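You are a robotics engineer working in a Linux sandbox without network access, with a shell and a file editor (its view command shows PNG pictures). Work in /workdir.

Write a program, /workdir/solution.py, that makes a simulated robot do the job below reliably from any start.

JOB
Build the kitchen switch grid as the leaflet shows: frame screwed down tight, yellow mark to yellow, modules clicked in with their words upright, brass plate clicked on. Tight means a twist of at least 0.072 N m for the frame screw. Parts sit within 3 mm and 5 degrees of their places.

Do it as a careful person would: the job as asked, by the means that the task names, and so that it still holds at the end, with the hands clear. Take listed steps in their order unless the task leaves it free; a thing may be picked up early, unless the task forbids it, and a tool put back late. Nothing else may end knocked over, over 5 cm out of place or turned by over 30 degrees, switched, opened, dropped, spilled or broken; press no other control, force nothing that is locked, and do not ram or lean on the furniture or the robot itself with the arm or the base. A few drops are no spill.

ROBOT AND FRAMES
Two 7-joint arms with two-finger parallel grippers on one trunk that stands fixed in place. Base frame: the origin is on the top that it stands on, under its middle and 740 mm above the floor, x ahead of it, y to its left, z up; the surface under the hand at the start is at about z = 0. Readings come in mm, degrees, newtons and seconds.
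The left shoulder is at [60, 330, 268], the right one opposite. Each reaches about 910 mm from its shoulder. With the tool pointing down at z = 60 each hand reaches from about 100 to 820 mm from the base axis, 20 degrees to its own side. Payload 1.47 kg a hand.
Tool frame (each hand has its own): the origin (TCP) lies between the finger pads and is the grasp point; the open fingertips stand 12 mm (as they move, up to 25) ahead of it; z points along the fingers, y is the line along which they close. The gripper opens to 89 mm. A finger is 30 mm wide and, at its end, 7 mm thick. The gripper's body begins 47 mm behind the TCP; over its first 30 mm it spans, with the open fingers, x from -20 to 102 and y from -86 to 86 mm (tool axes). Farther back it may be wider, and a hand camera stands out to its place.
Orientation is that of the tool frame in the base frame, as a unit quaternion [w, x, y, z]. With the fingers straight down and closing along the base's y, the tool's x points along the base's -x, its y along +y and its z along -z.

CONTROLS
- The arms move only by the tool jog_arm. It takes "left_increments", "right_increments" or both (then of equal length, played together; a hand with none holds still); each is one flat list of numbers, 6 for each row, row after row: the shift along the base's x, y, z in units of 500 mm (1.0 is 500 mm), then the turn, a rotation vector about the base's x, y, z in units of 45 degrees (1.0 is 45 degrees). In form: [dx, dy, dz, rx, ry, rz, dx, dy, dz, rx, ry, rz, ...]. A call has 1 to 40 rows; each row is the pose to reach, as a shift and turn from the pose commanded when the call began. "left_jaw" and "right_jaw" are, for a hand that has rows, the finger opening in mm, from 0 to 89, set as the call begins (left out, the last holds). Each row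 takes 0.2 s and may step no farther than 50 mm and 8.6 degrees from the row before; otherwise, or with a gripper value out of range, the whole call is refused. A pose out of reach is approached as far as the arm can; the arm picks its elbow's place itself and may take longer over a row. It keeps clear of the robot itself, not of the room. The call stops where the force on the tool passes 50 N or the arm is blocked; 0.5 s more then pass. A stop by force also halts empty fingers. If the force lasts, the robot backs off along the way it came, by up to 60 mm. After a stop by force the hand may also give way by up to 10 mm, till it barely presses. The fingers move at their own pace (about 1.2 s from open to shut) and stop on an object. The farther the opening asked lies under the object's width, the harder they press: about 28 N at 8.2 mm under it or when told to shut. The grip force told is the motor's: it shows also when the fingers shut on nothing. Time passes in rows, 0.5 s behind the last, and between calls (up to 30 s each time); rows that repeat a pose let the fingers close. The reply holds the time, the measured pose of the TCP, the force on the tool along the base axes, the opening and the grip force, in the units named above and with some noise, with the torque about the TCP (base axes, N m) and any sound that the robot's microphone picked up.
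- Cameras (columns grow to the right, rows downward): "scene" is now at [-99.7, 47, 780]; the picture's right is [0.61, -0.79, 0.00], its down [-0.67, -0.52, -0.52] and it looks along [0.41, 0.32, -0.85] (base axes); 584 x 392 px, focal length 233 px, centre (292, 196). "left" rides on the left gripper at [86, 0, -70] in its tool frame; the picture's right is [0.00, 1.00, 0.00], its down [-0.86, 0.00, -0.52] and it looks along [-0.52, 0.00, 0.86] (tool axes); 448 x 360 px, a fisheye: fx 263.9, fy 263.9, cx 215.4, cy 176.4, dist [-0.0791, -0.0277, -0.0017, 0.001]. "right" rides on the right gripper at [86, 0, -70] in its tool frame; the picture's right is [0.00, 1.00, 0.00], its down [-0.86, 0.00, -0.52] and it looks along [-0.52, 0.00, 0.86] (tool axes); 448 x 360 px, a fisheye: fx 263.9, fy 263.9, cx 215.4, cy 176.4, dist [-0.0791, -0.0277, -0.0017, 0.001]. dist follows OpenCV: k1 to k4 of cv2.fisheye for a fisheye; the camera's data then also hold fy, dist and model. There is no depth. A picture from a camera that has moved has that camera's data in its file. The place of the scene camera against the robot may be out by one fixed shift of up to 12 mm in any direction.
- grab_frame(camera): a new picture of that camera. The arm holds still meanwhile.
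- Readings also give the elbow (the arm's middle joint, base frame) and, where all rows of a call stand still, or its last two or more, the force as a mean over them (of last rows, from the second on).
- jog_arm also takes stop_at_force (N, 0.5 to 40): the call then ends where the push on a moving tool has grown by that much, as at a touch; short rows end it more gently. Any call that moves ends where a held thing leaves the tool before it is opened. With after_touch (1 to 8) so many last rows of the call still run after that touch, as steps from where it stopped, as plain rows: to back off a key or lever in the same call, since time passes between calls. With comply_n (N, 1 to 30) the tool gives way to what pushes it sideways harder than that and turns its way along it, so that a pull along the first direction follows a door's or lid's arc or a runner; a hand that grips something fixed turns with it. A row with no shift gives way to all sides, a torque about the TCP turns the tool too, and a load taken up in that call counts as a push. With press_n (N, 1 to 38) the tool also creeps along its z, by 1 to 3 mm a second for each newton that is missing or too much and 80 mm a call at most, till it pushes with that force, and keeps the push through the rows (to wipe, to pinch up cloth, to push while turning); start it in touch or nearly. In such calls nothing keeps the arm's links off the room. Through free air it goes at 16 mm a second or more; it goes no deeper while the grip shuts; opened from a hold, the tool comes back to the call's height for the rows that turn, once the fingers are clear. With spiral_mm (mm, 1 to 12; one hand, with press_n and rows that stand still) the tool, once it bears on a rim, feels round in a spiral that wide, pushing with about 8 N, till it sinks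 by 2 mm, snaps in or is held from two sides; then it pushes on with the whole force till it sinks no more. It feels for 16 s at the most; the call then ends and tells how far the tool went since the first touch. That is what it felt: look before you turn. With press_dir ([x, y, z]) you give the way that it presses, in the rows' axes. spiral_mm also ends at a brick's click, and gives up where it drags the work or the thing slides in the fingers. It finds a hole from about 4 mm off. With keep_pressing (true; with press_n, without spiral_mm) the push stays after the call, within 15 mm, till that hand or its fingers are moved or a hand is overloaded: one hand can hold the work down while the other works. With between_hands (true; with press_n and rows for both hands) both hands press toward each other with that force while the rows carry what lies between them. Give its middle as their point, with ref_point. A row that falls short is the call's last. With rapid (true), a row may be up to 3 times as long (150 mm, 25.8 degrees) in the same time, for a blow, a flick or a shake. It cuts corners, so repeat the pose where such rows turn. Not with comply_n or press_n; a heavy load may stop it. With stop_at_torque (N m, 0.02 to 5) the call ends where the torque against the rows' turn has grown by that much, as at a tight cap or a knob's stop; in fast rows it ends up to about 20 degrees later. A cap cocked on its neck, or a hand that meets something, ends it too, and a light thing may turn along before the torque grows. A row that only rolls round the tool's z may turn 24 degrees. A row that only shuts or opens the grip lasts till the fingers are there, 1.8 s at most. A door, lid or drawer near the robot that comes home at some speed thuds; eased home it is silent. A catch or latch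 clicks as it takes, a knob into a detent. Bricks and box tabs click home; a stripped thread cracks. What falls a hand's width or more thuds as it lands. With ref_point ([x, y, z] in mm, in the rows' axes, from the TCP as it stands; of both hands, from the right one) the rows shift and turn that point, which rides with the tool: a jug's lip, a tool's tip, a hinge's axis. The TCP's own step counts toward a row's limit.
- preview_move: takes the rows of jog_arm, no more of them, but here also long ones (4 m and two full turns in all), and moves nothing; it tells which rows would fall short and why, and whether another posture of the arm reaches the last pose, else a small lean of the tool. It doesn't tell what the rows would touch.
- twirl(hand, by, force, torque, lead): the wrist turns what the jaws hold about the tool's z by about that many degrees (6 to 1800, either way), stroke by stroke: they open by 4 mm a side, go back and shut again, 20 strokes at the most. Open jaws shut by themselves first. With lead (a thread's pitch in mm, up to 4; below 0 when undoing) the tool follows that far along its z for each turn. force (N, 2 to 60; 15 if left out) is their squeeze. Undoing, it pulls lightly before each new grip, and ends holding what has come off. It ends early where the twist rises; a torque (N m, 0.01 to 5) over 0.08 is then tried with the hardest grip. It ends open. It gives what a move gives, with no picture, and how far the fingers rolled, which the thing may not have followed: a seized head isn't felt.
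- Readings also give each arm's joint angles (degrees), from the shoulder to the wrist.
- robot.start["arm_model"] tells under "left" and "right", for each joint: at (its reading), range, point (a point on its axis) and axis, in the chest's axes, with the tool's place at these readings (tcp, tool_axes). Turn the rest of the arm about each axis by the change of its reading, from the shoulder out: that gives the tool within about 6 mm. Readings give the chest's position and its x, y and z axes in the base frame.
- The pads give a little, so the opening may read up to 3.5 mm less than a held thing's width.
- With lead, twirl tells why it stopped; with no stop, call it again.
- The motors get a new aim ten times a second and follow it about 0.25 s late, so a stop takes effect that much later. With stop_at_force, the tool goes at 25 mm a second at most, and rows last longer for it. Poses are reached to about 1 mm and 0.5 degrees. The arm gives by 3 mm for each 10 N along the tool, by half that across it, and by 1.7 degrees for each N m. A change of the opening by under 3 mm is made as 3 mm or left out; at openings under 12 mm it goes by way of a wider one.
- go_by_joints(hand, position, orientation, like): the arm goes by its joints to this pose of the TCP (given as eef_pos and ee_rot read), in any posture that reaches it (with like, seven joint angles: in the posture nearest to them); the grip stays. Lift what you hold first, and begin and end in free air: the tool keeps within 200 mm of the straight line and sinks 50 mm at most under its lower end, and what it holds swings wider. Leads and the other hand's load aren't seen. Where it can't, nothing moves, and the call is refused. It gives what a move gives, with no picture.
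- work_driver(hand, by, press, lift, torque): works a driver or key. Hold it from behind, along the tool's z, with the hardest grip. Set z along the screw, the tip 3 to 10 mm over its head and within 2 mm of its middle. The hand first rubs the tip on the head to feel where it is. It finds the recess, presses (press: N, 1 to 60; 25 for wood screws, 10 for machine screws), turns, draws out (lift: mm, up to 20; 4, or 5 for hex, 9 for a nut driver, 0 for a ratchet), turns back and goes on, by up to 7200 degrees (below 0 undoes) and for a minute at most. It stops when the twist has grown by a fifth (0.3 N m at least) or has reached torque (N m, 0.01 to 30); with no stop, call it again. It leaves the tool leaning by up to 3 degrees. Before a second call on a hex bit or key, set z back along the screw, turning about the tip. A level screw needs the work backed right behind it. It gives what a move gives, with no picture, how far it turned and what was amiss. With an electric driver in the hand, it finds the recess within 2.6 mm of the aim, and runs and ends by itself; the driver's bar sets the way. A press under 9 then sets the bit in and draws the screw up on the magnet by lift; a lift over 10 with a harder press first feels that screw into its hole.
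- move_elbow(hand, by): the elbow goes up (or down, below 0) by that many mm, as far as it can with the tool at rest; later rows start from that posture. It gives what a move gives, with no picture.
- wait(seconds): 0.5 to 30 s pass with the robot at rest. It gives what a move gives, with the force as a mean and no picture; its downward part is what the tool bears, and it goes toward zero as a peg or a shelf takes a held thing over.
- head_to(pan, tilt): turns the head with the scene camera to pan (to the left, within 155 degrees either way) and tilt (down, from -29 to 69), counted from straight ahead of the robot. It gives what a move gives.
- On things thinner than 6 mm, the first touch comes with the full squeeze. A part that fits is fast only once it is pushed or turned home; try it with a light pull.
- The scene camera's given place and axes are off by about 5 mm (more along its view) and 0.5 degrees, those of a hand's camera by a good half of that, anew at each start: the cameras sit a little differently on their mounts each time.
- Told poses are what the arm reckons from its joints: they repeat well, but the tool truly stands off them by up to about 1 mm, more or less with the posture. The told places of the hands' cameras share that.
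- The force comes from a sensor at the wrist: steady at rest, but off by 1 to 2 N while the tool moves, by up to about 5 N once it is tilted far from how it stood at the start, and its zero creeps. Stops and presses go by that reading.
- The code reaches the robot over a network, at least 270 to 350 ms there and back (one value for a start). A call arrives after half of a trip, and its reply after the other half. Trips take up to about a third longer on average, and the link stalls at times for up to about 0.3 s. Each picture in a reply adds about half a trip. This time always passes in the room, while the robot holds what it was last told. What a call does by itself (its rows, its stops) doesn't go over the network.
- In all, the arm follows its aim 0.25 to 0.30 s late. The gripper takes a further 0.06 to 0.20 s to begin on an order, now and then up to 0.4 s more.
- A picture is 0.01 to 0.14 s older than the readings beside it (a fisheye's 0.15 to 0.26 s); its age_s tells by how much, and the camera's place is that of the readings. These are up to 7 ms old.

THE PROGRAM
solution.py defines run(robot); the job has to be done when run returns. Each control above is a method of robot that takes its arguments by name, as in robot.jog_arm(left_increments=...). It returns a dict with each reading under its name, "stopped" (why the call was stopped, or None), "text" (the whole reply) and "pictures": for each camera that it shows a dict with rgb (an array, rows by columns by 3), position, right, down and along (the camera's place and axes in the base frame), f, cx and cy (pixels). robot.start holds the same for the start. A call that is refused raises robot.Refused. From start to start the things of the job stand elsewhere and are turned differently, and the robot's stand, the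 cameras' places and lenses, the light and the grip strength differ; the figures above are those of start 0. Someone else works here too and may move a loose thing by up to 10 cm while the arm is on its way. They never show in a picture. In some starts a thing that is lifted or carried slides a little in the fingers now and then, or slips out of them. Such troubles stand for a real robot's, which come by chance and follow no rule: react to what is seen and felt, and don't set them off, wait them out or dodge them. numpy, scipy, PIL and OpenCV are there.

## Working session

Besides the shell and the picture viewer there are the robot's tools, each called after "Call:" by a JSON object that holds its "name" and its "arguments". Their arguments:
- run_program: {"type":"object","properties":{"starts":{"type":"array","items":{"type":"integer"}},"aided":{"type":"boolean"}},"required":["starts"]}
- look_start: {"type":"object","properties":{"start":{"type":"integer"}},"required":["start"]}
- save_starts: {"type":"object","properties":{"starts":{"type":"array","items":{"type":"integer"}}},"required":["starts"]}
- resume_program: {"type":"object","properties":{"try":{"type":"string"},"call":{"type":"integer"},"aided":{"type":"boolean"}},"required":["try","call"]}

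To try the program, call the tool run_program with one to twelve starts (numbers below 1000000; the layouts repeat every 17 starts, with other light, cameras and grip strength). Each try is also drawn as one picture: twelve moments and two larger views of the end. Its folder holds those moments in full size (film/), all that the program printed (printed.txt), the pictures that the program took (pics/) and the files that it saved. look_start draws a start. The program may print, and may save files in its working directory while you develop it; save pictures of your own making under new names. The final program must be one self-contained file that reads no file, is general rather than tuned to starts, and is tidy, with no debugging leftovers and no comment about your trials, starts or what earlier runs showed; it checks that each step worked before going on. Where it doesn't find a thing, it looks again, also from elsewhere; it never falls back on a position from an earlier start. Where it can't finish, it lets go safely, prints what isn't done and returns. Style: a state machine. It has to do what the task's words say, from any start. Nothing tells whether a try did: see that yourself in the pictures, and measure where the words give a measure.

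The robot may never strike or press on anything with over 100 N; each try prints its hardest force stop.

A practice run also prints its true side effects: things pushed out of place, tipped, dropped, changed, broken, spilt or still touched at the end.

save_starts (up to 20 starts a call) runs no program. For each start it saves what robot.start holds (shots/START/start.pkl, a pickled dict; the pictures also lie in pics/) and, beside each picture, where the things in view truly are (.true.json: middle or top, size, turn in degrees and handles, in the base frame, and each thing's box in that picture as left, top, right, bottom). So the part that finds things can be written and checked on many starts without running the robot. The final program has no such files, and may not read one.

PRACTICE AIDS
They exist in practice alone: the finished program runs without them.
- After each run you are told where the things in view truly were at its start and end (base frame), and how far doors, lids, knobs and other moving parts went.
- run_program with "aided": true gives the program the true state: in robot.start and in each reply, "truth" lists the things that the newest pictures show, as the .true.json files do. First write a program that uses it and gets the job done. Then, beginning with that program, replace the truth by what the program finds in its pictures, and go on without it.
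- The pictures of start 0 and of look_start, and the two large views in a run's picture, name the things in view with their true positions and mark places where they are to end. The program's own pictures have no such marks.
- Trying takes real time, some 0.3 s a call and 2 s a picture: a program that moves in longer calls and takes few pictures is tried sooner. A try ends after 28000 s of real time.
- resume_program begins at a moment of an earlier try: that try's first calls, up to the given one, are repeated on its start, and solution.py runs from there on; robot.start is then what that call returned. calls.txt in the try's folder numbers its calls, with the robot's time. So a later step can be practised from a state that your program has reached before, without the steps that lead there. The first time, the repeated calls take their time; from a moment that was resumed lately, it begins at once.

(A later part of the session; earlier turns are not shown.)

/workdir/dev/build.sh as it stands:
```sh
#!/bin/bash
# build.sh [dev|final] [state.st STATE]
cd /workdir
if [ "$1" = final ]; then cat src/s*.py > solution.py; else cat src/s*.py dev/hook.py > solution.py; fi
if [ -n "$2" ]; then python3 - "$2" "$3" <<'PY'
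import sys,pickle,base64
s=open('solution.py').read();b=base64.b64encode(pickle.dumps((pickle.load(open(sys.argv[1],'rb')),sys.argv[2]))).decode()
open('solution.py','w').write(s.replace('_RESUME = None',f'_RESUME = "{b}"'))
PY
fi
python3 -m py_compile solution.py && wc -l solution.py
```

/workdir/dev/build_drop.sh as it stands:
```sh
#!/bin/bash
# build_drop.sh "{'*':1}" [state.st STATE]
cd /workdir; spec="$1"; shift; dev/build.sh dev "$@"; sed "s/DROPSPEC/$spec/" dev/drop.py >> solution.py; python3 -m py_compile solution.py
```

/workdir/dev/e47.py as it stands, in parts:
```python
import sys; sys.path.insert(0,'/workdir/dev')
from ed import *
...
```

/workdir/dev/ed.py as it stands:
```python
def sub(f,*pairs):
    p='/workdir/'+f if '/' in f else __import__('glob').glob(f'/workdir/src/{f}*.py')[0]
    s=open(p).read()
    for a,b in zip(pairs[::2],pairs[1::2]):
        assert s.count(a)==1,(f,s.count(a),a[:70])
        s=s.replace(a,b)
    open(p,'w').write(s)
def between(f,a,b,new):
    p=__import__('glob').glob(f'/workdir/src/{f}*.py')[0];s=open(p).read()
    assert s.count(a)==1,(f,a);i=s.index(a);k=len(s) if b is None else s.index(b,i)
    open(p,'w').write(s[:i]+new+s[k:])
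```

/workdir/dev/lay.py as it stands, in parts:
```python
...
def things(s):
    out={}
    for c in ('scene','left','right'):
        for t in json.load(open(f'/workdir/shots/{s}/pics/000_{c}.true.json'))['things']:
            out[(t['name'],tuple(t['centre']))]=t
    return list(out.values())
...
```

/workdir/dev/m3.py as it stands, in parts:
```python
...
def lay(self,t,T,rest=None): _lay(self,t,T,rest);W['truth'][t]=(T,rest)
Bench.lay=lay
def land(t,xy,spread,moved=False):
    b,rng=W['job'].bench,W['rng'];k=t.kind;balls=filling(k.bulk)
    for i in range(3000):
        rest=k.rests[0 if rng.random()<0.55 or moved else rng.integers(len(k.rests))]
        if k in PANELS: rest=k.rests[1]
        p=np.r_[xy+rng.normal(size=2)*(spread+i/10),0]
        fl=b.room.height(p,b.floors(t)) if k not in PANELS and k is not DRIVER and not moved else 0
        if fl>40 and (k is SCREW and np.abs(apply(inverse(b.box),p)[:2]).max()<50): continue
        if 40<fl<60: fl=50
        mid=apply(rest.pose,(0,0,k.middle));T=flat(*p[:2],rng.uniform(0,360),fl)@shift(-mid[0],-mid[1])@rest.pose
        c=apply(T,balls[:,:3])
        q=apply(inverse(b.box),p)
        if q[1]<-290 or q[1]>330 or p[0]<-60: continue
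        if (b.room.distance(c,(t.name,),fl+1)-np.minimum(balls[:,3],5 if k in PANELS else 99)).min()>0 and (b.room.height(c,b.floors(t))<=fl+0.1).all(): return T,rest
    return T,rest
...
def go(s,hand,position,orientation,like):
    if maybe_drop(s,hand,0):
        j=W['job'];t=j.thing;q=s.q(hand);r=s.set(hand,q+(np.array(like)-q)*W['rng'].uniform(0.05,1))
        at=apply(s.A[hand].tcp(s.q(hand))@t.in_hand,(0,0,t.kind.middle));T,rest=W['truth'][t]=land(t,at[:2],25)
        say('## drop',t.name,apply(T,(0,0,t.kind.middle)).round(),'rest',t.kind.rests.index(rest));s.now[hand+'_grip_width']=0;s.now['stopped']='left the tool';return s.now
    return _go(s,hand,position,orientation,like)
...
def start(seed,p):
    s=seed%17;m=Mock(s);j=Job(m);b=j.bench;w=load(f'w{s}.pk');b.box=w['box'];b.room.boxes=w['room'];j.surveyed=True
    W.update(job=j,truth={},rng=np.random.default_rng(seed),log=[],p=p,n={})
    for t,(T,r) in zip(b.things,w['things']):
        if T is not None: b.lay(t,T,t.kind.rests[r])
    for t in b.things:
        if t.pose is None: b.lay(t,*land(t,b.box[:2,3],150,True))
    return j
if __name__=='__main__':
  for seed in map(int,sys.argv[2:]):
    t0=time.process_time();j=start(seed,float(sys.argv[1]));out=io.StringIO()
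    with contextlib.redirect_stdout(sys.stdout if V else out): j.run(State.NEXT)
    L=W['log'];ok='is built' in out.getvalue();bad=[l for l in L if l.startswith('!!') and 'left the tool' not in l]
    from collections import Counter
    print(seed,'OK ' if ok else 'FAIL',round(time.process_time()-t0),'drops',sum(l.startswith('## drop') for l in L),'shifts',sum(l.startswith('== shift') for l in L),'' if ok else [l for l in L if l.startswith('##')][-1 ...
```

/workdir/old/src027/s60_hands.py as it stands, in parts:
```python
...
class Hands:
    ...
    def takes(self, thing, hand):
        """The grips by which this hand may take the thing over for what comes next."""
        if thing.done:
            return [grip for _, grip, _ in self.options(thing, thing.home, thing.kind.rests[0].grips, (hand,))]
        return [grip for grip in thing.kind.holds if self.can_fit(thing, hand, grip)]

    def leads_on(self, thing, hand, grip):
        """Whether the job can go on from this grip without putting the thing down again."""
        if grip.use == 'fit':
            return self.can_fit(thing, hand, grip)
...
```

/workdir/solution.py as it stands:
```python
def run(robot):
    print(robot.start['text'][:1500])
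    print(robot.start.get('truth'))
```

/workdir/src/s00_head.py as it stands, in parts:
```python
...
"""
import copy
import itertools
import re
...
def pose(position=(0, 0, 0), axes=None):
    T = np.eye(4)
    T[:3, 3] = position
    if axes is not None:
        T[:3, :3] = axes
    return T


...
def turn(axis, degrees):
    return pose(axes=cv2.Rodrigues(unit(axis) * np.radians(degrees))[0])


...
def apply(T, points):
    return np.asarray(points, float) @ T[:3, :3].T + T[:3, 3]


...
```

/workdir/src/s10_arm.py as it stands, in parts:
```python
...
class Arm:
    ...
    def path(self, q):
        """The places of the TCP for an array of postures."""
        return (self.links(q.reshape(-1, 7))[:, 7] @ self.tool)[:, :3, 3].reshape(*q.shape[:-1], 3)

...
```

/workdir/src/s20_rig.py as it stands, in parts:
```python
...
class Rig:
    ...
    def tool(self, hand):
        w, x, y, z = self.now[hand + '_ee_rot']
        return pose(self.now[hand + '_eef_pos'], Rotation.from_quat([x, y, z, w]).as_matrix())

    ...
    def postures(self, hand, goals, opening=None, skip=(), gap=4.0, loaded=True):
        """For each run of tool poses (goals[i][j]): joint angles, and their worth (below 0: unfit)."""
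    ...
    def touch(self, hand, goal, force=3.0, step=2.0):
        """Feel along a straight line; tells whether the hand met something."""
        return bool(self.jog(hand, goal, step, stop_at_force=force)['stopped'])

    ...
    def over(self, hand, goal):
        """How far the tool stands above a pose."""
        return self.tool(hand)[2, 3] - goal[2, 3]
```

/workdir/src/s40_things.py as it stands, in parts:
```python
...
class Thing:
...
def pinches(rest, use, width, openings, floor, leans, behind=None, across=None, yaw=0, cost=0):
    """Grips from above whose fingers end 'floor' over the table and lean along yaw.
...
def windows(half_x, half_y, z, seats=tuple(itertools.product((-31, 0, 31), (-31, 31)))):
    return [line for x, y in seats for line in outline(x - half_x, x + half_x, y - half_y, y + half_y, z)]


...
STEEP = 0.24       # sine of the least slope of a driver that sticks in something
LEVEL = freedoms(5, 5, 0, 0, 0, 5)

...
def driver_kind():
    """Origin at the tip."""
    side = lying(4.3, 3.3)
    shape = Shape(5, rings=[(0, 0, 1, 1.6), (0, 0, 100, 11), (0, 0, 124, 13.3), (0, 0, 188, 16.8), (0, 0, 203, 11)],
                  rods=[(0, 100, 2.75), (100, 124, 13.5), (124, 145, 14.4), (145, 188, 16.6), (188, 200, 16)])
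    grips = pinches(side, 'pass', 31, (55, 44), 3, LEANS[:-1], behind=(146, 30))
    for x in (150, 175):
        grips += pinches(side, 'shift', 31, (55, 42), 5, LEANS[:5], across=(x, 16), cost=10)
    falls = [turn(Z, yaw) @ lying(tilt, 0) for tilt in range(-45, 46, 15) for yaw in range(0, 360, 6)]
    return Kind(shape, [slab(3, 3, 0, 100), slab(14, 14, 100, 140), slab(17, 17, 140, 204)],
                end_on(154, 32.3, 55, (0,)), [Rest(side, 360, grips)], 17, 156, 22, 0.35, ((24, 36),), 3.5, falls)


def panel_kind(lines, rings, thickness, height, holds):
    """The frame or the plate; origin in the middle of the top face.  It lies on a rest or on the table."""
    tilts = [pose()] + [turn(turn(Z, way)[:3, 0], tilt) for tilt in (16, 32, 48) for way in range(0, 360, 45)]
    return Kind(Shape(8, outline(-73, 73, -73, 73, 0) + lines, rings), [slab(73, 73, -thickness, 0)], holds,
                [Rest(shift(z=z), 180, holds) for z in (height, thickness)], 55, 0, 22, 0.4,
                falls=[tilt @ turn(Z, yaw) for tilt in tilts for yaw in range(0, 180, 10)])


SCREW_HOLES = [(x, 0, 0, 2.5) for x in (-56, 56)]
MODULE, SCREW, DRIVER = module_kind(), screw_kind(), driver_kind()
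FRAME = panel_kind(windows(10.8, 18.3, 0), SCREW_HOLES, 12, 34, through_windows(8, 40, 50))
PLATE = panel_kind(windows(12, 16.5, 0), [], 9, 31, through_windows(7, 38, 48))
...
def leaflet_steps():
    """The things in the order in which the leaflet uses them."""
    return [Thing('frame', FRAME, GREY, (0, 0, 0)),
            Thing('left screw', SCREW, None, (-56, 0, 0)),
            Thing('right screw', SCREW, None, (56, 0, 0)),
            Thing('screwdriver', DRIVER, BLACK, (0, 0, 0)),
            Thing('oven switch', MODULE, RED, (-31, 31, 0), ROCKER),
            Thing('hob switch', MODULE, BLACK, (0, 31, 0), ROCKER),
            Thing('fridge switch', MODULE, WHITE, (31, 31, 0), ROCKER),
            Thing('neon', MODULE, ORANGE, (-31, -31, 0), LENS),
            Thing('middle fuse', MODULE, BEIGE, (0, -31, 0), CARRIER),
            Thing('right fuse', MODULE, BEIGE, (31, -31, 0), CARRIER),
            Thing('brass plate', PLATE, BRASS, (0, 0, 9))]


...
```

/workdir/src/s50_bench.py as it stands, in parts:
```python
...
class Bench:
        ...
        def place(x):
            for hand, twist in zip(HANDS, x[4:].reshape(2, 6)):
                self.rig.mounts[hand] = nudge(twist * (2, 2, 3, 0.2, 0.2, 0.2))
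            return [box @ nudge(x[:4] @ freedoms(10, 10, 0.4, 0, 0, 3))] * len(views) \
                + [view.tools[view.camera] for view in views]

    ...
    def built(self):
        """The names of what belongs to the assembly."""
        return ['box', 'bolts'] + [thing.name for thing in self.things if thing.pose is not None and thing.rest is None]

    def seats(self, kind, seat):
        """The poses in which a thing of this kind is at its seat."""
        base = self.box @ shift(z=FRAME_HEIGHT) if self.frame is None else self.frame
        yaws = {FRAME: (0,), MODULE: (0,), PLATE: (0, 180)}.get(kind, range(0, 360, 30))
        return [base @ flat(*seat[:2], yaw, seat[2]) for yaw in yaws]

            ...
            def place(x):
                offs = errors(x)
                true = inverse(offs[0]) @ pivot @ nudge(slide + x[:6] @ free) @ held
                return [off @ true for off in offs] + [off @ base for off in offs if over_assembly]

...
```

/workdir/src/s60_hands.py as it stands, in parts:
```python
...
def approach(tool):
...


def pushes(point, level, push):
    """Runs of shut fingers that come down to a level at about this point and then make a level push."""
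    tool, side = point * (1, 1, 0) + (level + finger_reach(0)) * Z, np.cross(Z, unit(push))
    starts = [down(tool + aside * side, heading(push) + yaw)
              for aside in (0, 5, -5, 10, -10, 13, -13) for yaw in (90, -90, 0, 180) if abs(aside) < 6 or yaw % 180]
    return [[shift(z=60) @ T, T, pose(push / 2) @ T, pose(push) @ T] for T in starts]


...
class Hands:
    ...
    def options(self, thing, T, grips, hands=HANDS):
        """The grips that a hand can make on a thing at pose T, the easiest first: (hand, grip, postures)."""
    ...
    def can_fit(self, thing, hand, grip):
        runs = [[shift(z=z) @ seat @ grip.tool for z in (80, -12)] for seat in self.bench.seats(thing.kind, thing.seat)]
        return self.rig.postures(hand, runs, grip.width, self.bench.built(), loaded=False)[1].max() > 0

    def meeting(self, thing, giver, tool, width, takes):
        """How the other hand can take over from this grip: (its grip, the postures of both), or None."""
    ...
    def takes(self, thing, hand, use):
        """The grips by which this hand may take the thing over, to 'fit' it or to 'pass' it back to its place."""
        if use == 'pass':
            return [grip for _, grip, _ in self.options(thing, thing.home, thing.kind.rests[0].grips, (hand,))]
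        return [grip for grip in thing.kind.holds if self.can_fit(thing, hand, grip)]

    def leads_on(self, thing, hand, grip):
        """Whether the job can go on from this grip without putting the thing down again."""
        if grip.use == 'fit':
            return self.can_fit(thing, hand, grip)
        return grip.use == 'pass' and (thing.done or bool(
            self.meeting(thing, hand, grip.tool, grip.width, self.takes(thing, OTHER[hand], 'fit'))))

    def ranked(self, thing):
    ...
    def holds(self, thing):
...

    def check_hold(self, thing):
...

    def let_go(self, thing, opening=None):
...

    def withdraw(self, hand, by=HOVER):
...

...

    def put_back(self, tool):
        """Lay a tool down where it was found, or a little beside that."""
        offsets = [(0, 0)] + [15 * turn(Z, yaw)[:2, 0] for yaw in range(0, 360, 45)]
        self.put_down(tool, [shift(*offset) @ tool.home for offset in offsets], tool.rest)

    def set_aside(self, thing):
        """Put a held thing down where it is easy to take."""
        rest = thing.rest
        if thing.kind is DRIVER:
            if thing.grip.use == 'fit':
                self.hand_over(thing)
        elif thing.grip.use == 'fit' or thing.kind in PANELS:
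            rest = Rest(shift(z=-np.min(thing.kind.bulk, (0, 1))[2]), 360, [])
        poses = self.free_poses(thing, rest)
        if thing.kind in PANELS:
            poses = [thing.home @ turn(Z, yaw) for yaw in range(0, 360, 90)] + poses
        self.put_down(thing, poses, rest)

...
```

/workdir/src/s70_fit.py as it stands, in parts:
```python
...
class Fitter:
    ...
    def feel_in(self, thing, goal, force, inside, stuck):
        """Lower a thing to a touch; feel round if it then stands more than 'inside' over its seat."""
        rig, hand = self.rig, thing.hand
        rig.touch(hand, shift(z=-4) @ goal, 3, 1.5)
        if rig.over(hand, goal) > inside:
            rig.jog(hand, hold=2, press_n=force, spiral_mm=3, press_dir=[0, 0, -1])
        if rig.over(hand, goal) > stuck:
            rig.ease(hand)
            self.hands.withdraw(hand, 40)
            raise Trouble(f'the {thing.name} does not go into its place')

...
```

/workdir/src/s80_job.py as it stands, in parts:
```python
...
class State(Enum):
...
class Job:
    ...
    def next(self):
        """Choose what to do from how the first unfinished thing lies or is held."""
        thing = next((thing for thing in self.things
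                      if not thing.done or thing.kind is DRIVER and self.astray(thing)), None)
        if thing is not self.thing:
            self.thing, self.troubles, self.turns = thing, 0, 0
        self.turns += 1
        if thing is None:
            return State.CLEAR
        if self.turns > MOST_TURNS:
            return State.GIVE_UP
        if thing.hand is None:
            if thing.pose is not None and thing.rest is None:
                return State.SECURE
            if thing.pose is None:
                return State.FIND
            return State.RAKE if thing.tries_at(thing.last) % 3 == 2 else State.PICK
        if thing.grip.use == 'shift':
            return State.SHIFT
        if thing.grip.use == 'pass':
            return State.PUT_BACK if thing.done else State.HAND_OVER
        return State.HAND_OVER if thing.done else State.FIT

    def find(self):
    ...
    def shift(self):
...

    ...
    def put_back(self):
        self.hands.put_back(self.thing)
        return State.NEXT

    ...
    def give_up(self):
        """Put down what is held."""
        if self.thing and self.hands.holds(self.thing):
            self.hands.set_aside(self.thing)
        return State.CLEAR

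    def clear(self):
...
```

```bash
cd /workdir && cat > dev/e48.py <<'EOF'
import sys; sys.path.insert(0,'/workdir/dev')
from ed import *
sub('s60',"""def pushes(point, level, push):
""","""def homes(tool):
    \"\"\"The poses in which a tool is back in its place, the nearest first.\"\"\"
    centre = apply(tool.home, DRIVER_CENTRE)
    offsets = [0 * X] + [radius * turn(Z, way)[:3, 0] for radius in (15, 30) for way in range(0, 360, 45)]
    return [pose(centre + offset) @ turn(Z, yaw) @ pose(-centre) @ tool.home
            for yaw in (0, 15, -15) for offset in offsets]


def pushes(point, level, push):
""","""        return self.rig.postures(hand, runs, grip.width, self.bench.built(), loaded=False)[1].max() > 0
""","""        return self.rig.postures(hand, runs, grip.width, self.bench.built() + [thing.name], loaded=False)[1].max() > 0

    def can_put_back(self, tool, hand, grip):
        runs = [approach(T @ grip.tool) for T in homes(tool)]
        return self.rig.postures(hand, runs, grip.opening, (tool.name,), gap=1.0, loaded=False)[1].max() > 3
""","""        \"\"\"The grips by which this hand may take the thing over, to 'fit' it or to 'pass' it back to its place.\"\"\"
        if use == 'pass':
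            return [grip for _, grip, _ in self.options(thing, thing.home, thing.kind.rests[0].grips, (hand,))]
""","""        \"\"\"The grips by which this hand may take the thing over, to 'fit' it or to 'pass' it back to the table.\"\"\"
        if use == 'pass':
            return sorted((grip for grip in thing.kind.rests[0].grips if grip.use == 'pass'),
                          key=lambda grip: (not self.can_put_back(thing, hand, grip), grip.cost))
""","""        if grip.use == 'fit':
            return self.can_fit(thing, hand, grip)
        return grip.use == 'pass' and (thing.done or bool(
            self.meeting(thing, hand, grip.tool, grip.width, self.takes(thing, OTHER[hand], 'fit'))))
""","""        if thing.done:
            return self.can_put_back(thing, hand, grip)
        if grip.use == 'fit':
            return self.can_fit(thing, hand, grip)
        return grip.use == 'pass' and bool(
            self.meeting(thing, hand, grip.tool, grip.width, self.takes(thing, OTHER[hand], 'fit')))
""","""    def put_back(self, tool):
        \"\"\"Lay a tool down where it was found, or a little beside that.\"\"\"
        offsets = [(0, 0)] + [15 * turn(Z, yaw)[:2, 0] for yaw in range(0, 360, 45)]
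        self.put_down(tool, [shift(*offset) @ tool.home for offset in offsets], tool.rest)

""","""    def lower(self, thing):
        \"\"\"Let a held thing down onto whatever is under it.\"\"\"
        hand = thing.hand
        self.rig.touch(hand, shift(z=-self.rig.tool(hand)[2, 3]) @ self.rig.tool(hand), 3, 5)
        self.let_go(thing)
        self.withdraw(hand)

""")
sub('s40',"""LEVEL = freedoms""","""DRIVER_CENTRE = (0, 0, 102)
LEVEL = freedoms""")
sub('s70',"""        rig.touch(hand, shift(z=-4) @ goal, 3, 1.5)
        if rig.over(hand, goal) > inside:
""","""        rig.touch(hand, shift(z=-4) @ goal, 3, 1.5)
        self.hands.check_hold(thing)
        if rig.over(hand, goal) > inside:
""")
sub('s80',"""        return np.linalg.norm(tool.last - apply(tool.home, (0, 0, tool.kind.middle))) > 30 \\
            or tool.pose[:3, 2] @ tool.home[:3, 2] < np.cos(np.radians(15))
""","""        return np.linalg.norm(apply(tool.pose, DRIVER_CENTRE) - apply(tool.home, DRIVER_CENTRE)) > 40 \\
            or tool.pose[:3, 2] @ tool.home[:3, 2] < np.cos(np.radians(22))
""","""        if thing.grip.use == 'shift':
            return State.SHIFT
        if thing.grip.use == 'pass':
            return State.PUT_BACK if thing.done else State.HAND_OVER
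        return State.HAND_OVER if thing.done else State.FIT
""","""        if thing.grip.use == 'fit':
            return State.HAND_OVER if thing.done else State.FIT
        if thing.done:
            return State.PUT_BACK if self.hands.can_put_back(thing, thing.hand, thing.grip) else State.SHIFT
        return State.HAND_OVER if thing.grip.use == 'pass' else State.SHIFT
""","""        self.hands.put_back(self.thing)
""","""        self.hands.put_down(self.thing, homes(self.thing), DRIVER.rests[0])
""","""        \"\"\"Put down what is held.\"\"\"
        if self.thing and self.hands.holds(self.thing):
            self.hands.set_aside(self.thing)
        return State.CLEAR
""","""        \"\"\"Put down what is held: in a free place, or else right where it is.\"\"\"
        for put_down in (self.hands.set_aside, self.hands.lower):
            if self.thing and self.hands.holds(self.thing):
                with contextlib.suppress(Refusal, Askew):
                    put_down(self.thing)
        return State.CLEAR
""")
sub('s00',"import copy\n","import contextlib\nimport copy\n")
EOF
python3 dev/e48.py && cd dev && sed -i 's/^def land(t,xy,spread,moved=False):/def land(t,xy,spread,moved=False):\n    if t.kind in PANELS and np.linalg.norm(xy-W["job"].bench.box[:2,3])<90 and t.kind is FRAME: return W["job"].bench.seats(FRAME,t.seat)[0],FRAME.rests[1]/' m3.py && cat > m4.py <<'EOF'
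# fuzz of the driver's step alone
import sys
exec(open('m3.py').read().split("if __name__=='__main__':\n  for seed")[0])
from collections import Counter
for seed in map(int,sys.argv[2:]):
    t0=time.process_time();j=start(seed,float(sys.argv[1]));out=io.StringIO();b=j.bench
    b.frame=b.seats(FRAME,(0,0,0))[0];b.lay(b.things[0],b.frame)
    for t in b.things:
        if t.kind is SCREW: b.lay(t,b.seats(SCREW,t.seat)[0])
        t.done=t.kind is not DRIVER
    with contextlib.redirect_stdout(sys.stdout if V else out): j.run(State.NEXT)
    L=W['log'];ok='is built' in out.getvalue();bad=[l for l in L if l.startswith('!!') and 'left the tool' not in l]
    print(seed,'OK ' if ok else 'FAIL',round(time.process_time()-t0),'drops',sum(l.startswith('## drop') for l in L),'shifts',sum(l.startswith('== shift') for l in L),'' if ok else [l[3:] for l in L if l.startswith('##')][-1:],dict(Counter(l[3:80].replace('screwdriver','') for l in bad)),flush=True)
EOF
(timeout 560 python3 m4.py 0.12 $(seq 0 2 100) > f0.txt 2>&1 & timeout 560 python3 m4.py 0.12 $(seq 1 2 100) > f1.txt 2>&1; wait); cat f0.txt f1.txt | grep -c OK;  cat f0.txt f1.txt | grep -v "shifts [012]  {}"| cut -c1-420
```

```text
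91
0 OK  10 drops 2 shifts 0  {'pick  HemmedIn no hand gets at the ': 1}
12 OK  14 drops 2 shifts 0  {'pick  HemmedIn no hand gets at the ': 1}
18 OK  13 drops 2 shifts 0  {'pick  HemmedIn no hand gets at the ': 1}
20 OK  17 drops 2 shifts 1  {'pick  HemmedIn no hand gets at the ': 1}
56 OK  16 drops 2 shifts 0  {'pick  HemmedIn no hand gets at the ': 2}
60 OK  15 drops 2 shifts 0  {'pick  HemmedIn no hand gets at the ': 1}
64 OK  26 drops 2 shifts 1  {'pick  HemmedIn no hand gets at the ': 2}
66 FAIL 66 drops 2 shifts 13 ['drop screwdriver [ 218. -122.   15.] rest 0'] {'fit  Askew the right hand cannot fit the  from this gri': 14}
70 OK  11 drops 1 shifts 0  {'pick  HemmedIn no hand gets at the ': 1}
82 OK  11 drops 1 shifts 0  {'pick  HemmedIn no hand gets at the ': 1}
19 OK  14 drops 2 shifts 0  {'pick  HemmedIn no hand gets at the ': 1}
21 OK  14 drops 2 shifts 1  {'pick  HemmedIn no hand gets at the ': 1}
35 FAIL 14 drops 1 shifts 0 ['drop screwdriver [ 391. -100.   15.] rest 0'] {'pick  HemmedIn no hand gets at the ': 8, 'rake  Trouble no hand can push the ': 7}
39 OK  11 drops 2 shifts 0  {'pick  HemmedIn no hand gets at the ': 1}
55 OK  15 drops 2 shifts 1  {'pick  HemmedIn no hand gets at the ': 1}
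63 OK  13 drops 2 shifts 1  {'pick  HemmedIn no hand gets at the ': 1}
67 OK  18 drops 2 shifts 1  {'pick  HemmedIn no hand gets at the ': 1}
73 OK  13 drops 1 shifts 0  {'pick  HemmedIn no hand gets at the ': 1}
81 FAIL 8 drops 1 shifts 0 ['drop screwdriver [ 400. -192.   15.] rest 0'] {'pick  HemmedIn no hand gets at the ': 8, 'rake  Trouble no hand can push the ': 7}
87 FAIL 10 drops 2 shifts 0 ['drop screwdriver [475.  90.  15.] rest 0'] {'pick  HemmedIn no hand gets at the ': 8, 'rake  Trouble no hand can push the ': 6}
```

```bash
cd /workdir/dev && cat > q31.py <<'EOF'
# draw the room at the end of driver fuzz cases
import sys
seeds=list(map(int,sys.argv[2:]));src4=open('m4.py').read().replace("for seed in map(int,sys.argv[2:]):","def one(seed):")+"    return j\n"
exec(src4)
ims=[]
for seed in seeds:
    j=one(seed);im=np.full((560,640,3),235,np.uint8);b=j.bench
    t=j.thing
    if t and t.pose is None and not t.hand: b.lay(t,*W['truth'][t])
    px=lambda p:np.int32(np.c_[320-(p[:,1]-b.box[1,3]+100)*0.6,500-p[:,0]*0.6])
    for n,bs in b.room.boxes.items():
        for T,h in bs:
            P=apply(T,np.array(list(itertools.product(*[(-x,x) for x in h]))))
            cv2.polylines(im,[cv2.convexHull(px(P))],True,(255,0,0) if t and n==t.name else (0,0,0),1,cv2.LINE_AA)
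    cv2.putText(im,str(seed),(5,25),0,0.8,(0,0,255),2);ims.append(im)
Image.fromarray(np.hstack(ims)).save('a.png')
EOF
python3 q31.py 0.12 35 81 87;  V=1 python3 m4.py 0.12 66 | head -24
```

```text
35 FAIL 14 drops 1 shifts 0 ['drop screwdriver [ 391. -100.   15.] rest 0'] {'pick  HemmedIn no hand gets at the ': 8, 'rake  Trouble no hand can push the ': 7}
81 FAIL 8 drops 1 shifts 0 ['drop screwdriver [ 400. -192.   15.] rest 0'] {'pick  HemmedIn no hand gets at the ': 8, 'rake  Trouble no hand can push the ': 7}
87 FAIL 10 drops 2 shifts 0 ['drop screwdriver [475.  90.  15.] rest 0'] {'pick  HemmedIn no hand gets at the ': 8, 'rake  Trouble no hand can push the ': 6}
== pick screwdriver None None [ 293. -167.   15.]
== hand_over screwdriver right pass [ 293. -167.   15.]
== fit screwdriver left fit [300. -94. 196.]
## drop screwdriver [366.  79.  15.] rest 0
!! fit screwdriver Trouble the left arm was stopped on its way: left the tool
FIT: the left arm was stopped on its way: left the tool
== find screwdriver None None [365. 116. 248.]
== pick screwdriver None None [366.  79.  15.]
== hand_over screwdriver left pass [366.  79.  15.]
== fit screwdriver right fit [ 300. -108.  196.]
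!! fit screwdriver Askew the right hand cannot fit the screwdriver from this grip
FIT: the right hand cannot fit the screwdriver from this grip
== shift screwdriver right fit [ 300. -108.  196.]
## drop screwdriver [ 218. -122.   15.] rest 0
!! shift screwdriver Trouble the left arm was stopped on its way: left the tool
SHIFT: the left arm was stopped on its way: left the tool
== find screwdriver None None [ 239. -124.  114.]
== pick screwdriver None None [ 218. -122.   15.]
== hand_over screwdriver left pass [ 218. -122.   15.]
== fit screwdriver right fit [ 300. -106.  196.]
!! fit screwdriver Askew the right hand cannot fit the screwdriver from this grip
FIT: the right hand cannot fit the screwdriver from this grip
== shift screwdriver right fit [ 300. -106.  196.]
== pick screwdriver None None [ 268. -150.   15.]Traceback (most recent call last):
  File "/workdir/dev/m4.py", line 11, in <module>
    with contextlib.redirect_stdout(sys.stdout if V else out): j.run(State.NEXT)
                                                               ~~~~~^^^^^^^^^^^^
  File "/workdir/src/s80_job.py", line 41, in run
    state = getattr(self, state.name.lower())()
  File "<string>", line 60, in g
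  File "<string>", line 11, in say
BrokenPipeError: [Errno 32] Broken pipe
Exception ignored on flushing sys.stdout:
BrokenPipeError: [Errno 32] Broken pipe
```

View /workdir/dev/a.png

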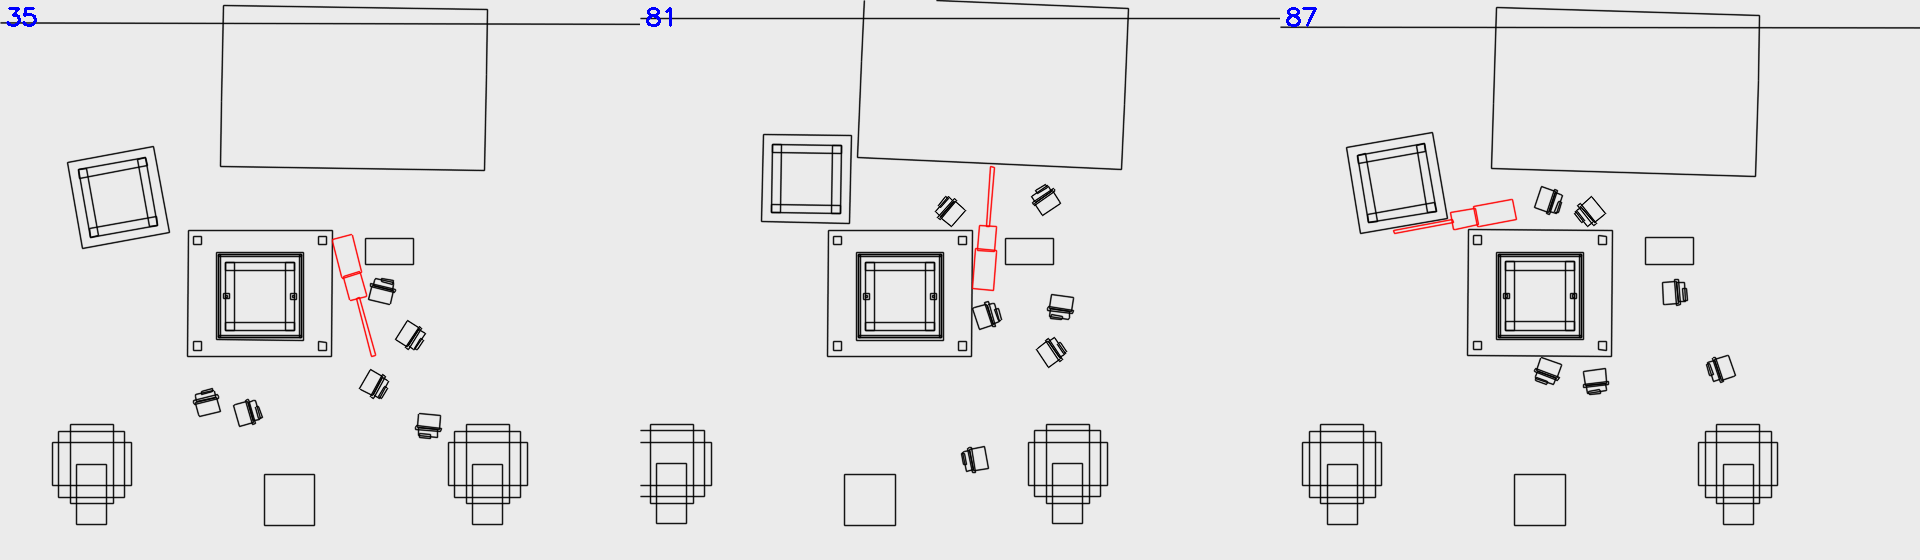

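```bash
cd /workdir && cat > dev/e49.py <<'EOF'
import sys; sys.path.insert(0,'/workdir/dev')
from ed import *
sub('s40',"""        grips += pinches(side, 'shift', 31, (55, 42), 5, LEANS[:5], across=(x, 16), cost=10)
""","""        grips += pinches(side, 'shift', 31, (55, 42), 5, LEANS[:5], across=(x, 16), cost=10)
    for x in (80, 55):
        grips += pinches(side, 'shift', 5.5, (22,), 1.5, LEANS[:3], across=(x, 8), cost=30 - x / 10)
""")
sub('s60',"""        runs = [[shift(z=z) @ seat @ grip.tool for z in (80, -12)] for seat in self.bench.seats(thing.kind, thing.seat)]
        return self.rig.postures(hand, runs, grip.width, self.bench.built() + [thing.name], loaded=False)[1].max() > 0
""","""        for place in SCREW_SEATS if thing.kind is DRIVER else [thing.seat]:
            runs = [[shift(z=z) @ seat @ grip.tool for z in (80, -12)] for seat in self.bench.seats(thing.kind, place)]
            if self.rig.postures(hand, runs, grip.width, self.bench.built() + [thing.name], loaded=False)[1].max() <= 0:
                return False
        return True
""")
sub('s40',"""SCREW_HOLES = [(x, 0, 0, 2.5) for x in (-56, 56)]
""","""SCREW_SEATS = (-56, 0, 0), (56, 0, 0)
""","""FRAME = panel_kind(windows(10.8, 18.3, 0), SCREW_HOLES, 12""","""FRAME = panel_kind(windows(10.8, 18.3, 0), [(*seat, 2.5) for seat in SCREW_SEATS], 12""",
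"""            Thing('left screw', SCREW, None, (-56, 0, 0)),
            Thing('right screw', SCREW, None, (56, 0, 0)),
            Thing('screwdriver', DRIVER, BLACK, (0, 0, 0)),
""","""            Thing('left screw', SCREW, None, SCREW_SEATS[0]),
            Thing('right screw', SCREW, None, SCREW_SEATS[1]),
            Thing('screwdriver', DRIVER, BLACK),
""")
EOF
python3 dev/e49.py && awk 'length>120{print FILENAME":"FNR": "$0}' src/*.py; grep -n "\.seat\b" src/*.py | cut -c1-150; cd dev; python3 m4.py 0.12 35 81 87 66
```

```text
src/s50_bench.py:323:        seat = self.seats(thing.kind, thing.seat)[0]
src/s50_bench.py:348:        solids = [(np.add(low, thing.seat), np.add(high, thing.seat))
src/s50_bench.py:351:            + windows(10.8, 18.3, 0, [thing.seat[:2] for thing in modules if not thing.done])
src/s50_bench.py:352:        holes = [(*thing.seat, 2.5) for thing in self.things if thing.kind is SCREW and not thing.done]
src/s60_hands.py:59:        for place in SCREW_SEATS if thing.kind is DRIVER else [thing.seat]:
src/s70_fit.py:100:        self.feel_in(thing, self.line_up(thing, thing.seat, 20), 6, 2, 2.5)
src/s70_fit.py:109:        goal = self.line_up(thing, thing.seat, 27)
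src/s70_fit.py:147:            goal = self.line_up(driver, np.add(screw.seat, (0, 0, 4)), 8)
src/s70_fit.py:157:        goal = self.line_up(thing, thing.seat, 28)
src/s70_fit.py:161:            goal = self.line_up(thing, thing.seat, 28)
src/s70_fit.py:169:        self.bench.lay(thing, self.bench.seats(MODULE, thing.seat)[0])
src/s70_fit.py:175:        goal = self.line_up(thing, thing.seat, 24)
src/s70_fit.py:184:        seat = min(self.bench.seats(PLATE, thing.seat), key=lambda T: apart(T, lying)[1])
src/s80_job.py:111:        if thing.kind is PLATE and np.linalg.norm(thing.last - apply(self.bench.frame, thing.seat)) < 45:
35 OK  10 drops 1 shifts 0  {}
81 OK  13 drops 2 shifts 1  {}
87 FAIL 13 drops 2 shifts 0 ['drop screwdriver [475.  90.  15.] rest 0'] {'pick  HemmedIn no hand gets at the ': 8, 'rake  Trouble no hand can push the ': 6}
66 OK  12 drops 2 shifts 0  {}
```

```bash
cd /workdir/dev && rm -rf snap && mkdir snap && (nohup python3 m3.py 0.15 $(seq 100 1 190) > f0.txt 2>&1 &) ; cd /workdir && dev/build_drop.sh "{'frame':1,'screwdriver':2}"
```

```text
2326 solution.py
```

Call:
{"name": "run_program", "arguments": {"starts": [118,110,106,108,112,105], "aided": true}}

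```text
start 118: the program ran to its end; ended at 1267 s after 479 calls; force stops 0; side effects: none; picture: runs/050_start118/film.png
truly, at the start (base frame, mm): grid frame middle [190.0, 140.0, 28.0], turned -59.0 degrees; frame screw middle [217.0, -159.0, 3.0], turned -145.0 degrees; frame screw middle [464.0, -392.0, 3.0], turned 2.0 degrees; oven switch middle [498.0, -164.0, 13.0], turned 4.0 degrees; hob switch middle [347.0, -209.0, 13.0], turned 5.0 degrees; fridge switch middle [146.0, -137.0, 13.0], turned -40.0 degrees; neon indicator middle [271.0, -369.0, 13.0], turned -97.0 degrees; fuse module middle [201.0, -325.0, 12.0], turned 75.0 degrees; fuse module middle [342.0, -288.0, 12.0], turned 47.0 degrees; brass cover plate middle [503.0, 188.0, 27.0], turned -99.0 degrees; cross screwdriver middle [237.0, -454.0, 15.0], turned 1.0 degrees; leaflet middle [647.0, -172.0, 133.0], turned -89.0 degrees; screw block middle [415.0, -265.0, 10.0], turned -90.0 degrees; batten rest middle [503.0, 188.0, 11.0], turned -99.0 degrees; batten rest middle [190.0, 140.0, 11.0], turned -59.0 degrees
truly, at the end (base frame, mm): grid frame middle [340.0, -50.0, 56.0], turned -90.0 degrees; frame screw middle [340.0, 6.0, 54.0], turned 5.0 degrees; frame screw middle [464.0, -392.0, 3.0], turned 2.0 degrees; oven switch middle [498.0, -164.0, 13.0], turned 4.0 degrees; hob switch middle [347.0, -209.0, 13.0], turned 5.0 degrees; fridge switch middle [146.0, -137.0, 13.0], turned -40.0 degrees; neon indicator middle [271.0, -369.0, 13.0], turned -97.0 degrees; fuse module middle [201.0, -325.0, 12.0], turned 75.0 degrees; fuse module middle [342.0, -288.0, 12.0], turned 47.0 degrees; brass cover plate middle [490.0, 191.0, 27.0], turned -111.0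 degrees; cross screwdriver middle [237.0, -454.0, 15.0], turned 1.0 degrees; screw block middle [415.0, -265.0, 10.0], turned -90.0 degrees; masking tape middle [690.0, 530.0, 13.0], turned -90.0 degrees; batten rest middle [502.0, 189.0, 11.0], turned -100.0 degrees
FIT: DROP
PICK: the fingers land on something at the left screw
PICK: the fingers land on something at the left screw
SECURE: the right hand was stopped: stopped in row 3 (right hand): the held thing left the tool; the commanded pose is now the measured one
SECURE: the left screw does not stand in its hole
PICK: the left screw is not where it was
PICK: the left screw is not where it was
FIND: the left screw is nowhere to be seen
PICK: the left screw is not where it was
PICK: the left screw is not where it was
PICK: no hand gets at the left screw
Not done: left screw not fitted, right screw not fitted, oven switch not fitted, hob switch not fitted, fridge switch not fitted, neon not fitted, middle fuse not fitted, right fuse not fitted, brass plate not fitted, left screw not tight, right screw not tight
sim 1266.5 calls 467

start 110: the program ran to its end; ended at 1340 s after 442 calls; force stops 0; side effects: none; picture: runs/050_start110/film.png
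truly, at the start (base frame, mm): grid frame middle [768.0, 67.0, 28.0], turned -159.0 degrees; frame screw middle [305.0, -46.0, 3.0], turned 89.0 degrees; frame screw middle [322.0, 63.0, 3.0], turned -89.0 degrees; oven switch middle [282.0, 177.0, 13.0], turned 171.0 degrees; hob switch middle [389.0, -184.0, 13.0], turned -93.0 degrees; fridge switch middle [406.0, 136.0, 13.0], turned 97.0 degrees; neon indicator middle [231.0, -147.0, 13.0], turned -141.0 degrees; fuse module middle [603.0, 87.0, 12.0], turned -15.0 degrees; fuse module middle [506.0, 130.0, 12.0], turned -163.0 degrees; brass cover plate middle [820.0, -203.0, 27.0], turned 179.0 degrees; leaflet middle [458.0, -350.0, 133.0], turned -176.0 degrees; screw block middle [335.0, -115.0, 10.0], turned 180.0 degrees; cross screwdriver middle [127.0, 1.0, 15.0], turned -108.0 degrees
truly, at the end (base frame, mm): grid frame middle [551.0, -39.0, 56.0], turned 180.0 degrees; frame screw middle [606.0, -40.0, 54.0], turned 97.0 degrees; oven switch middle [282.0, 177.0, 13.0], turned 171.0 degrees; hob switch middle [373.0, -156.0, 13.0], turned -94.0 degrees; fridge switch middle [409.0, 234.0, 13.0], turned 105.0 degrees; neon indicator middle [206.0, -149.0, 13.0], turned -142.0 degrees; fuse module middle [603.0, 87.0, 12.0], turned -15.0 degrees; fuse module middle [506.0, 130.0, 12.0], turned -163.0 degrees; brass cover plate middle [820.0, -203.0, 27.0], turned 179.0 degrees; cross screwdriver middle [147.0, -1.0, 13.0], turned -105.0 degrees; screw block middle [359.0, -111.0, 10.0], turned -176.0 degrees; leaflet middle [458.0, -351.0, 133.0], turned -176.0 degrees
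FIT: DROP
FIT: DROP
PICK: the screwdriver is not where it was
FIND: the screwdriver is nowhere to be seen
HAND_OVER: DROP
drops made 3
Not done: oven switch not fitted, hob switch not fitted, fridge switch not fitted, neon not fitted, middle fuse not fitted, right fuse not fitted, brass plate not fitted
sim 1338.9 calls 437

start 106: the program ran to its end; ended at 1129 s after 370 calls; force stops 0; side effects: none; picture: runs/050_start106/film.png
truly, at the start (base frame, mm): grid frame middle [189.0, 181.0, 28.0], turned -119.0 degrees; frame screw middle [217.0, -218.0, 3.0], turned 123.0 degrees; frame screw middle [478.0, -253.0, 3.0], turned -82.0 degrees; oven switch middle [205.0, -380.0, 13.0], turned -44.0 degrees; hob switch middle [211.0, -295.0, 13.0], turned 102.0 degrees; fridge switch middle [321.0, -303.0, 13.0], turned 70.0 degrees; neon indicator middle [480.0, -137.0, 13.0], turned -56.0 degrees; fuse module middle [344.0, -232.0, 12.0], turned 89.0 degrees; fuse module middle [213.0, -21.0, 12.0], turned 137.0 degrees; brass cover plate middle [489.0, 228.0, 27.0], turned -79.0 degrees; leaflet middle [625.0, -170.0, 133.0], turned -91.0 degrees; screw block middle [415.0, -265.0, 10.0], turned -90.0 degrees; cross screwdriver middle [383.0, -470.0, 15.0], turned -29.0 degrees; batten rest middle [489.0, 228.0, 11.0], turned -79.0 degrees; batten rest middle [189.0, 181.0, 11.0], turned -119.0 degrees
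truly, at the end (base frame, mm): grid frame middle [340.0, -51.0, 56.0], turned -90.0 degrees; frame screw middle [340.0, -106.0, 54.0], turned 35.0 degrees; oven switch middle [205.0, -380.0, 13.0], turned -44.0 degrees; hob switch middle [211.0, -295.0, 13.0], turned 102.0 degrees; fridge switch middle [321.0, -303.0, 13.0], turned 70.0 degrees; neon indicator middle [480.0, -137.0, 13.0], turned -56.0 degrees; fuse module middle [344.0, -232.0, 12.0], turned 89.0 degrees; fuse module middle [213.0, -21.0, 12.0], turned 137.0 degrees; brass cover plate middle [489.0, 228.0, 27.0], turned -79.0 degrees; cross screwdriver middle [382.0, -458.0, 12.0], turned -46.0 degrees; screw block middle [415.0, -265.0, 10.0], turned -90.0 degrees; leaflet middle [625.0, -170.0, 133.0], turned -91.0 degrees
FIT: DROP
HAND_OVER: DROP
SHIFT: DROP
PICK: no hand gets at the screwdriver
drops made 3
Not done: oven switch not fitted, hob switch not fitted, fridge switch not fitted, neon not fitted, middle fuse not fitted, right fuse not fitted, brass plate not fitted
sim 1127.9 calls 357

start 108: the program ran to its end; ended at 1236 s after 441 calls; force stops 1, the hardest at 59 N; side effects: none; picture: runs/050_start108/film.png
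truly, at the start (base frame, mm): grid frame middle [227.0, 267.0, 28.0], turned -115.0 degrees; frame screw middle [270.0, -315.0, 3.0], turned -144.0 degrees; frame screw middle [130.0, -243.0, 3.0], turned 84.0 degrees; oven switch middle [222.0, -82.0, 13.0], turned -85.0 degrees; hob switch middle [156.0, -148.0, 13.0], turned 134.0 degrees; fridge switch middle [168.0, 41.0, 13.0], turned 27.0 degrees; neon indicator middle [337.0, -149.0, 13.0], turned -94.0 degrees; fuse module middle [397.0, -246.0, 12.0], turned 163.0 degrees; fuse module middle [491.0, 29.0, 12.0], turned -157.0 degrees; brass cover plate middle [475.0, 320.0, 27.0], turned -68.0 degrees; screw block middle [415.0, -165.0, 10.0], turned -90.0 degrees; cross screwdriver middle [335.0, -373.0, 15.0], turned 9.0 degrees; leaflet middle [638.0, -50.0, 133.0], turned -90.0 degrees; batten rest middle [227.0, 267.0, 11.0], turned -115.0 degrees; batten rest middle [475.0, 320.0, 11.0], turned -68.0 degrees
truly, at the end (base frame, mm): grid frame middle [340.0, 50.0, 56.0], turned -90.0 degrees; frame screw middle [340.0, 106.0, 54.0], turned -175.0 degrees; frame screw middle [340.0, -6.0, 54.0], turned -81.0 degrees; oven switch middle [222.0, -82.0, 13.0], turned -85.0 degrees; hob switch middle [156.0, -148.0, 13.0], turned 134.0 degrees; fridge switch middle [168.0, 41.0, 13.0], turned 27.0 degrees; neon indicator middle [345.0, -151.0, 13.0], turned -97.0 degrees; fuse module middle [397.0, -246.0, 12.0], turned 163.0 degrees; fuse module middle [520.0, 79.0, 12.0], turned -152.0 degrees; brass cover plate middle [475.0, 320.0, 27.0], turned -68.0 degrees; batten rest middle [475.0, 320.0, 11.0], turned -68.0 degrees; batten rest middle [228.0, 273.0, 11.0], turned -112.0 degrees; screw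 block middle [415.0, -165.0, 10.0], turned -90.0 degrees; masking tape middle [690.0, 630.0, 13.0], turned -90.0 degrees
FIT: DROP
PICK: the fingers close to 0.0 mm on the right screw
PICK: the right screw is not where it was
FIT: DROP
PICK: the right hand was stopped: stopped in row 4 (right hand): the force on the tool passed its limit at 59 N (the readings are from after the stop); the commanded pose is now the measured one
FIT: DROP
PICK: the fingers land on something at the screwdriver
PICK: the fingers land on something at the screwdriver
RAKE: no hand can push the screwdriver
PICK: the fingers land on something at the screwdriver
PICK: the fingers land on something at the screwdriver
RAKE: no hand can push the screwdriver
PICK: the fingers land on something at the screwdriver
PICK: the fingers land on something at the screwdriver
RAKE: no hand can push the screwdriver
Not done: oven switch not fitted, hob switch not fitted, fridge switch not fitted, neon not fitted, middle fuse not fitted, right fuse not fitted, brass plate not fitted, left screw not tight, right screw not tight, screwdriver not put back
sim 1235.4 calls 438

start 112: the program ran to its end; ended at 1007 s after 308 calls; force stops 0; side effects: none; picture: runs/050_start112/film.png
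truly, at the start (base frame, mm): grid frame middle [164.0, 72.0, 28.0], turned -103.0 degrees; frame screw middle [333.0, -461.0, 3.0], turned 114.0 degrees; frame screw middle [135.0, -175.0, 3.0], turned -14.0 degrees; oven switch middle [478.0, -404.0, 13.0], turned 161.0 degrees; hob switch middle [350.0, -318.0, 13.0], turned 104.0 degrees; fridge switch middle [227.0, -334.0, 13.0], turned -85.0 degrees; neon indicator middle [295.0, -406.0, 13.0], turned -105.0 degrees; fuse module middle [185.0, -110.0, 12.0], turned 38.0 degrees; fuse module middle [185.0, -258.0, 12.0], turned 123.0 degrees; brass cover plate middle [515.0, 85.0, 27.0], turned -101.0 degrees; cross screwdriver middle [276.0, -584.0, 15.0], turned -5.0 degrees; screw block middle [415.0, -365.0, 10.0], turned -90.0 degrees; batten rest middle [515.0, 85.0, 11.0], turned -101.0 degrees; leaflet middle [638.0, -235.0, 133.0], turned -96.0 degrees
truly, at the end (base frame, mm): grid frame middle [341.0, -150.0, 56.0], turned -90.0 degrees; frame screw middle [340.0, -206.0, 54.0], turned 67.0 degrees; frame screw middle [340.0, -94.0, 54.0], turned 131.0 degrees; oven switch middle [478.0, -404.0, 13.0], turned 161.0 degrees; hob switch middle [350.0, -318.0, 13.0], turned 104.0 degrees; fridge switch middle [227.0, -334.0, 13.0], turned -85.0 degrees; neon indicator middle [295.0, -406.0, 13.0], turned -105.0 degrees; fuse module middle [185.0, -110.0, 12.0], turned 38.0 degrees; fuse module middle [185.0, -258.0, 12.0], turned 123.0 degrees; brass cover plate middle [515.0, 87.0, 27.0], turned -102.0 degrees; cross screwdriver middle [275.0, -588.0, 12.0], turned -8.0 degrees; screw block middle [415.0, -365.0, 10.0], turned -90.0 degrees; batten rest middle [164.0, 72.0, 11.0], turned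 -103.0 degrees; batten rest middle [515.0, 85.0, 11.0], turned -101.0 degrees
FIT: DROP
FIT: the frame does not go into its place
HAND_OVER: DROP
SHIFT: DROP
drops made 3
Not done: oven switch not fitted, hob switch not fitted, fridge switch not fitted, neon not fitted, middle fuse not fitted, right fuse not fitted, brass plate not fitted
sim 1006.7 calls 308

start 105: the program ran to its end; ended at 2690 s after 969 calls; force stops 0; side effects: none; picture: runs/050_start105/film.png
truly, at the start (base frame, mm): grid frame middle [295.0, 185.0, 28.0], turned -117.0 degrees; frame screw middle [352.0, -349.0, 3.0], turned -22.0 degrees; frame screw middle [470.0, -345.0, 3.0], turned -160.0 degrees; oven switch middle [119.0, -220.0, 13.0], turned -55.0 degrees; hob switch middle [140.0, -140.0, 13.0], turned -61.0 degrees; fridge switch middle [256.0, -220.0, 13.0], turned -121.0 degrees; neon indicator middle [434.0, -395.0, 13.0], turned -4.0 degrees; fuse module middle [189.0, -230.0, 12.0], turned 169.0 degrees; fuse module middle [476.0, 44.0, 12.0], turned 19.0 degrees; brass cover plate middle [542.0, 188.0, 27.0], turned -73.0 degrees; screw block middle [415.0, -265.0, 10.0], turned -90.0 degrees; leaflet middle [661.0, -199.0, 133.0], turned -89.0 degrees; batten rest middle [295.0, 185.0, 11.0], turned -117.0 degrees; batten rest middle [542.0, 188.0, 11.0], turned -73.0 degrees; cross screwdriver middle [209.0, -463.0, 15.0], turned -30.0 degrees
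truly, at the end (base frame, mm): grid frame middle [340.0, -50.0, 56.0], turned -90.0 degrees; oven switch middle [119.0, -220.0, 13.0], turned -55.0 degrees; hob switch middle [140.0, -140.0, 13.0], turned -61.0 degrees; fridge switch middle [256.0, -220.0, 13.0], turned -121.0 degrees; neon indicator middle [434.0, -395.0, 13.0], turned -4.0 degrees; fuse module middle [189.0, -230.0, 12.0], turned 169.0 degrees; fuse module middle [476.0, 44.0, 12.0], turned 19.0 degrees; brass cover plate middle [542.0, 188.0, 27.0], turned -73.0 degrees; screw block middle [415.0, -265.0, 10.0], turned -90.0 degrees; masking tape middle [690.0, 530.0, 13.0], turned -90.0 degrees; batten rest middle [295.0, 185.0, 11.0], turned -117.0 degrees
FIT: DROP
FIT: DROP
FIT: DROP
FIND: the screwdriver is nowhere to be seen
FIND: the screwdriver is nowhere to be seen
FIND: the screwdriver is nowhere to be seen
FIND: the screwdriver is nowhere to be seen
FIND: the screwdriver is nowhere to be seen
FIND: the screwdriver is nowhere to be seen
FIND: the screwdriver is nowhere to be seen
FIND: the screwdriver is nowhere to be seen
FIND: the screwdriver is nowhere to be seen
Not done: oven switch not fitted, hob switch not fitted, fridge switch not fitted, neon not fitted, middle fuse not fitted, right fuse not fitted, brass plate not fitted, left screw not tight, right screw not tight, screwdriver not put back
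sim 2689.9 calls 941
```

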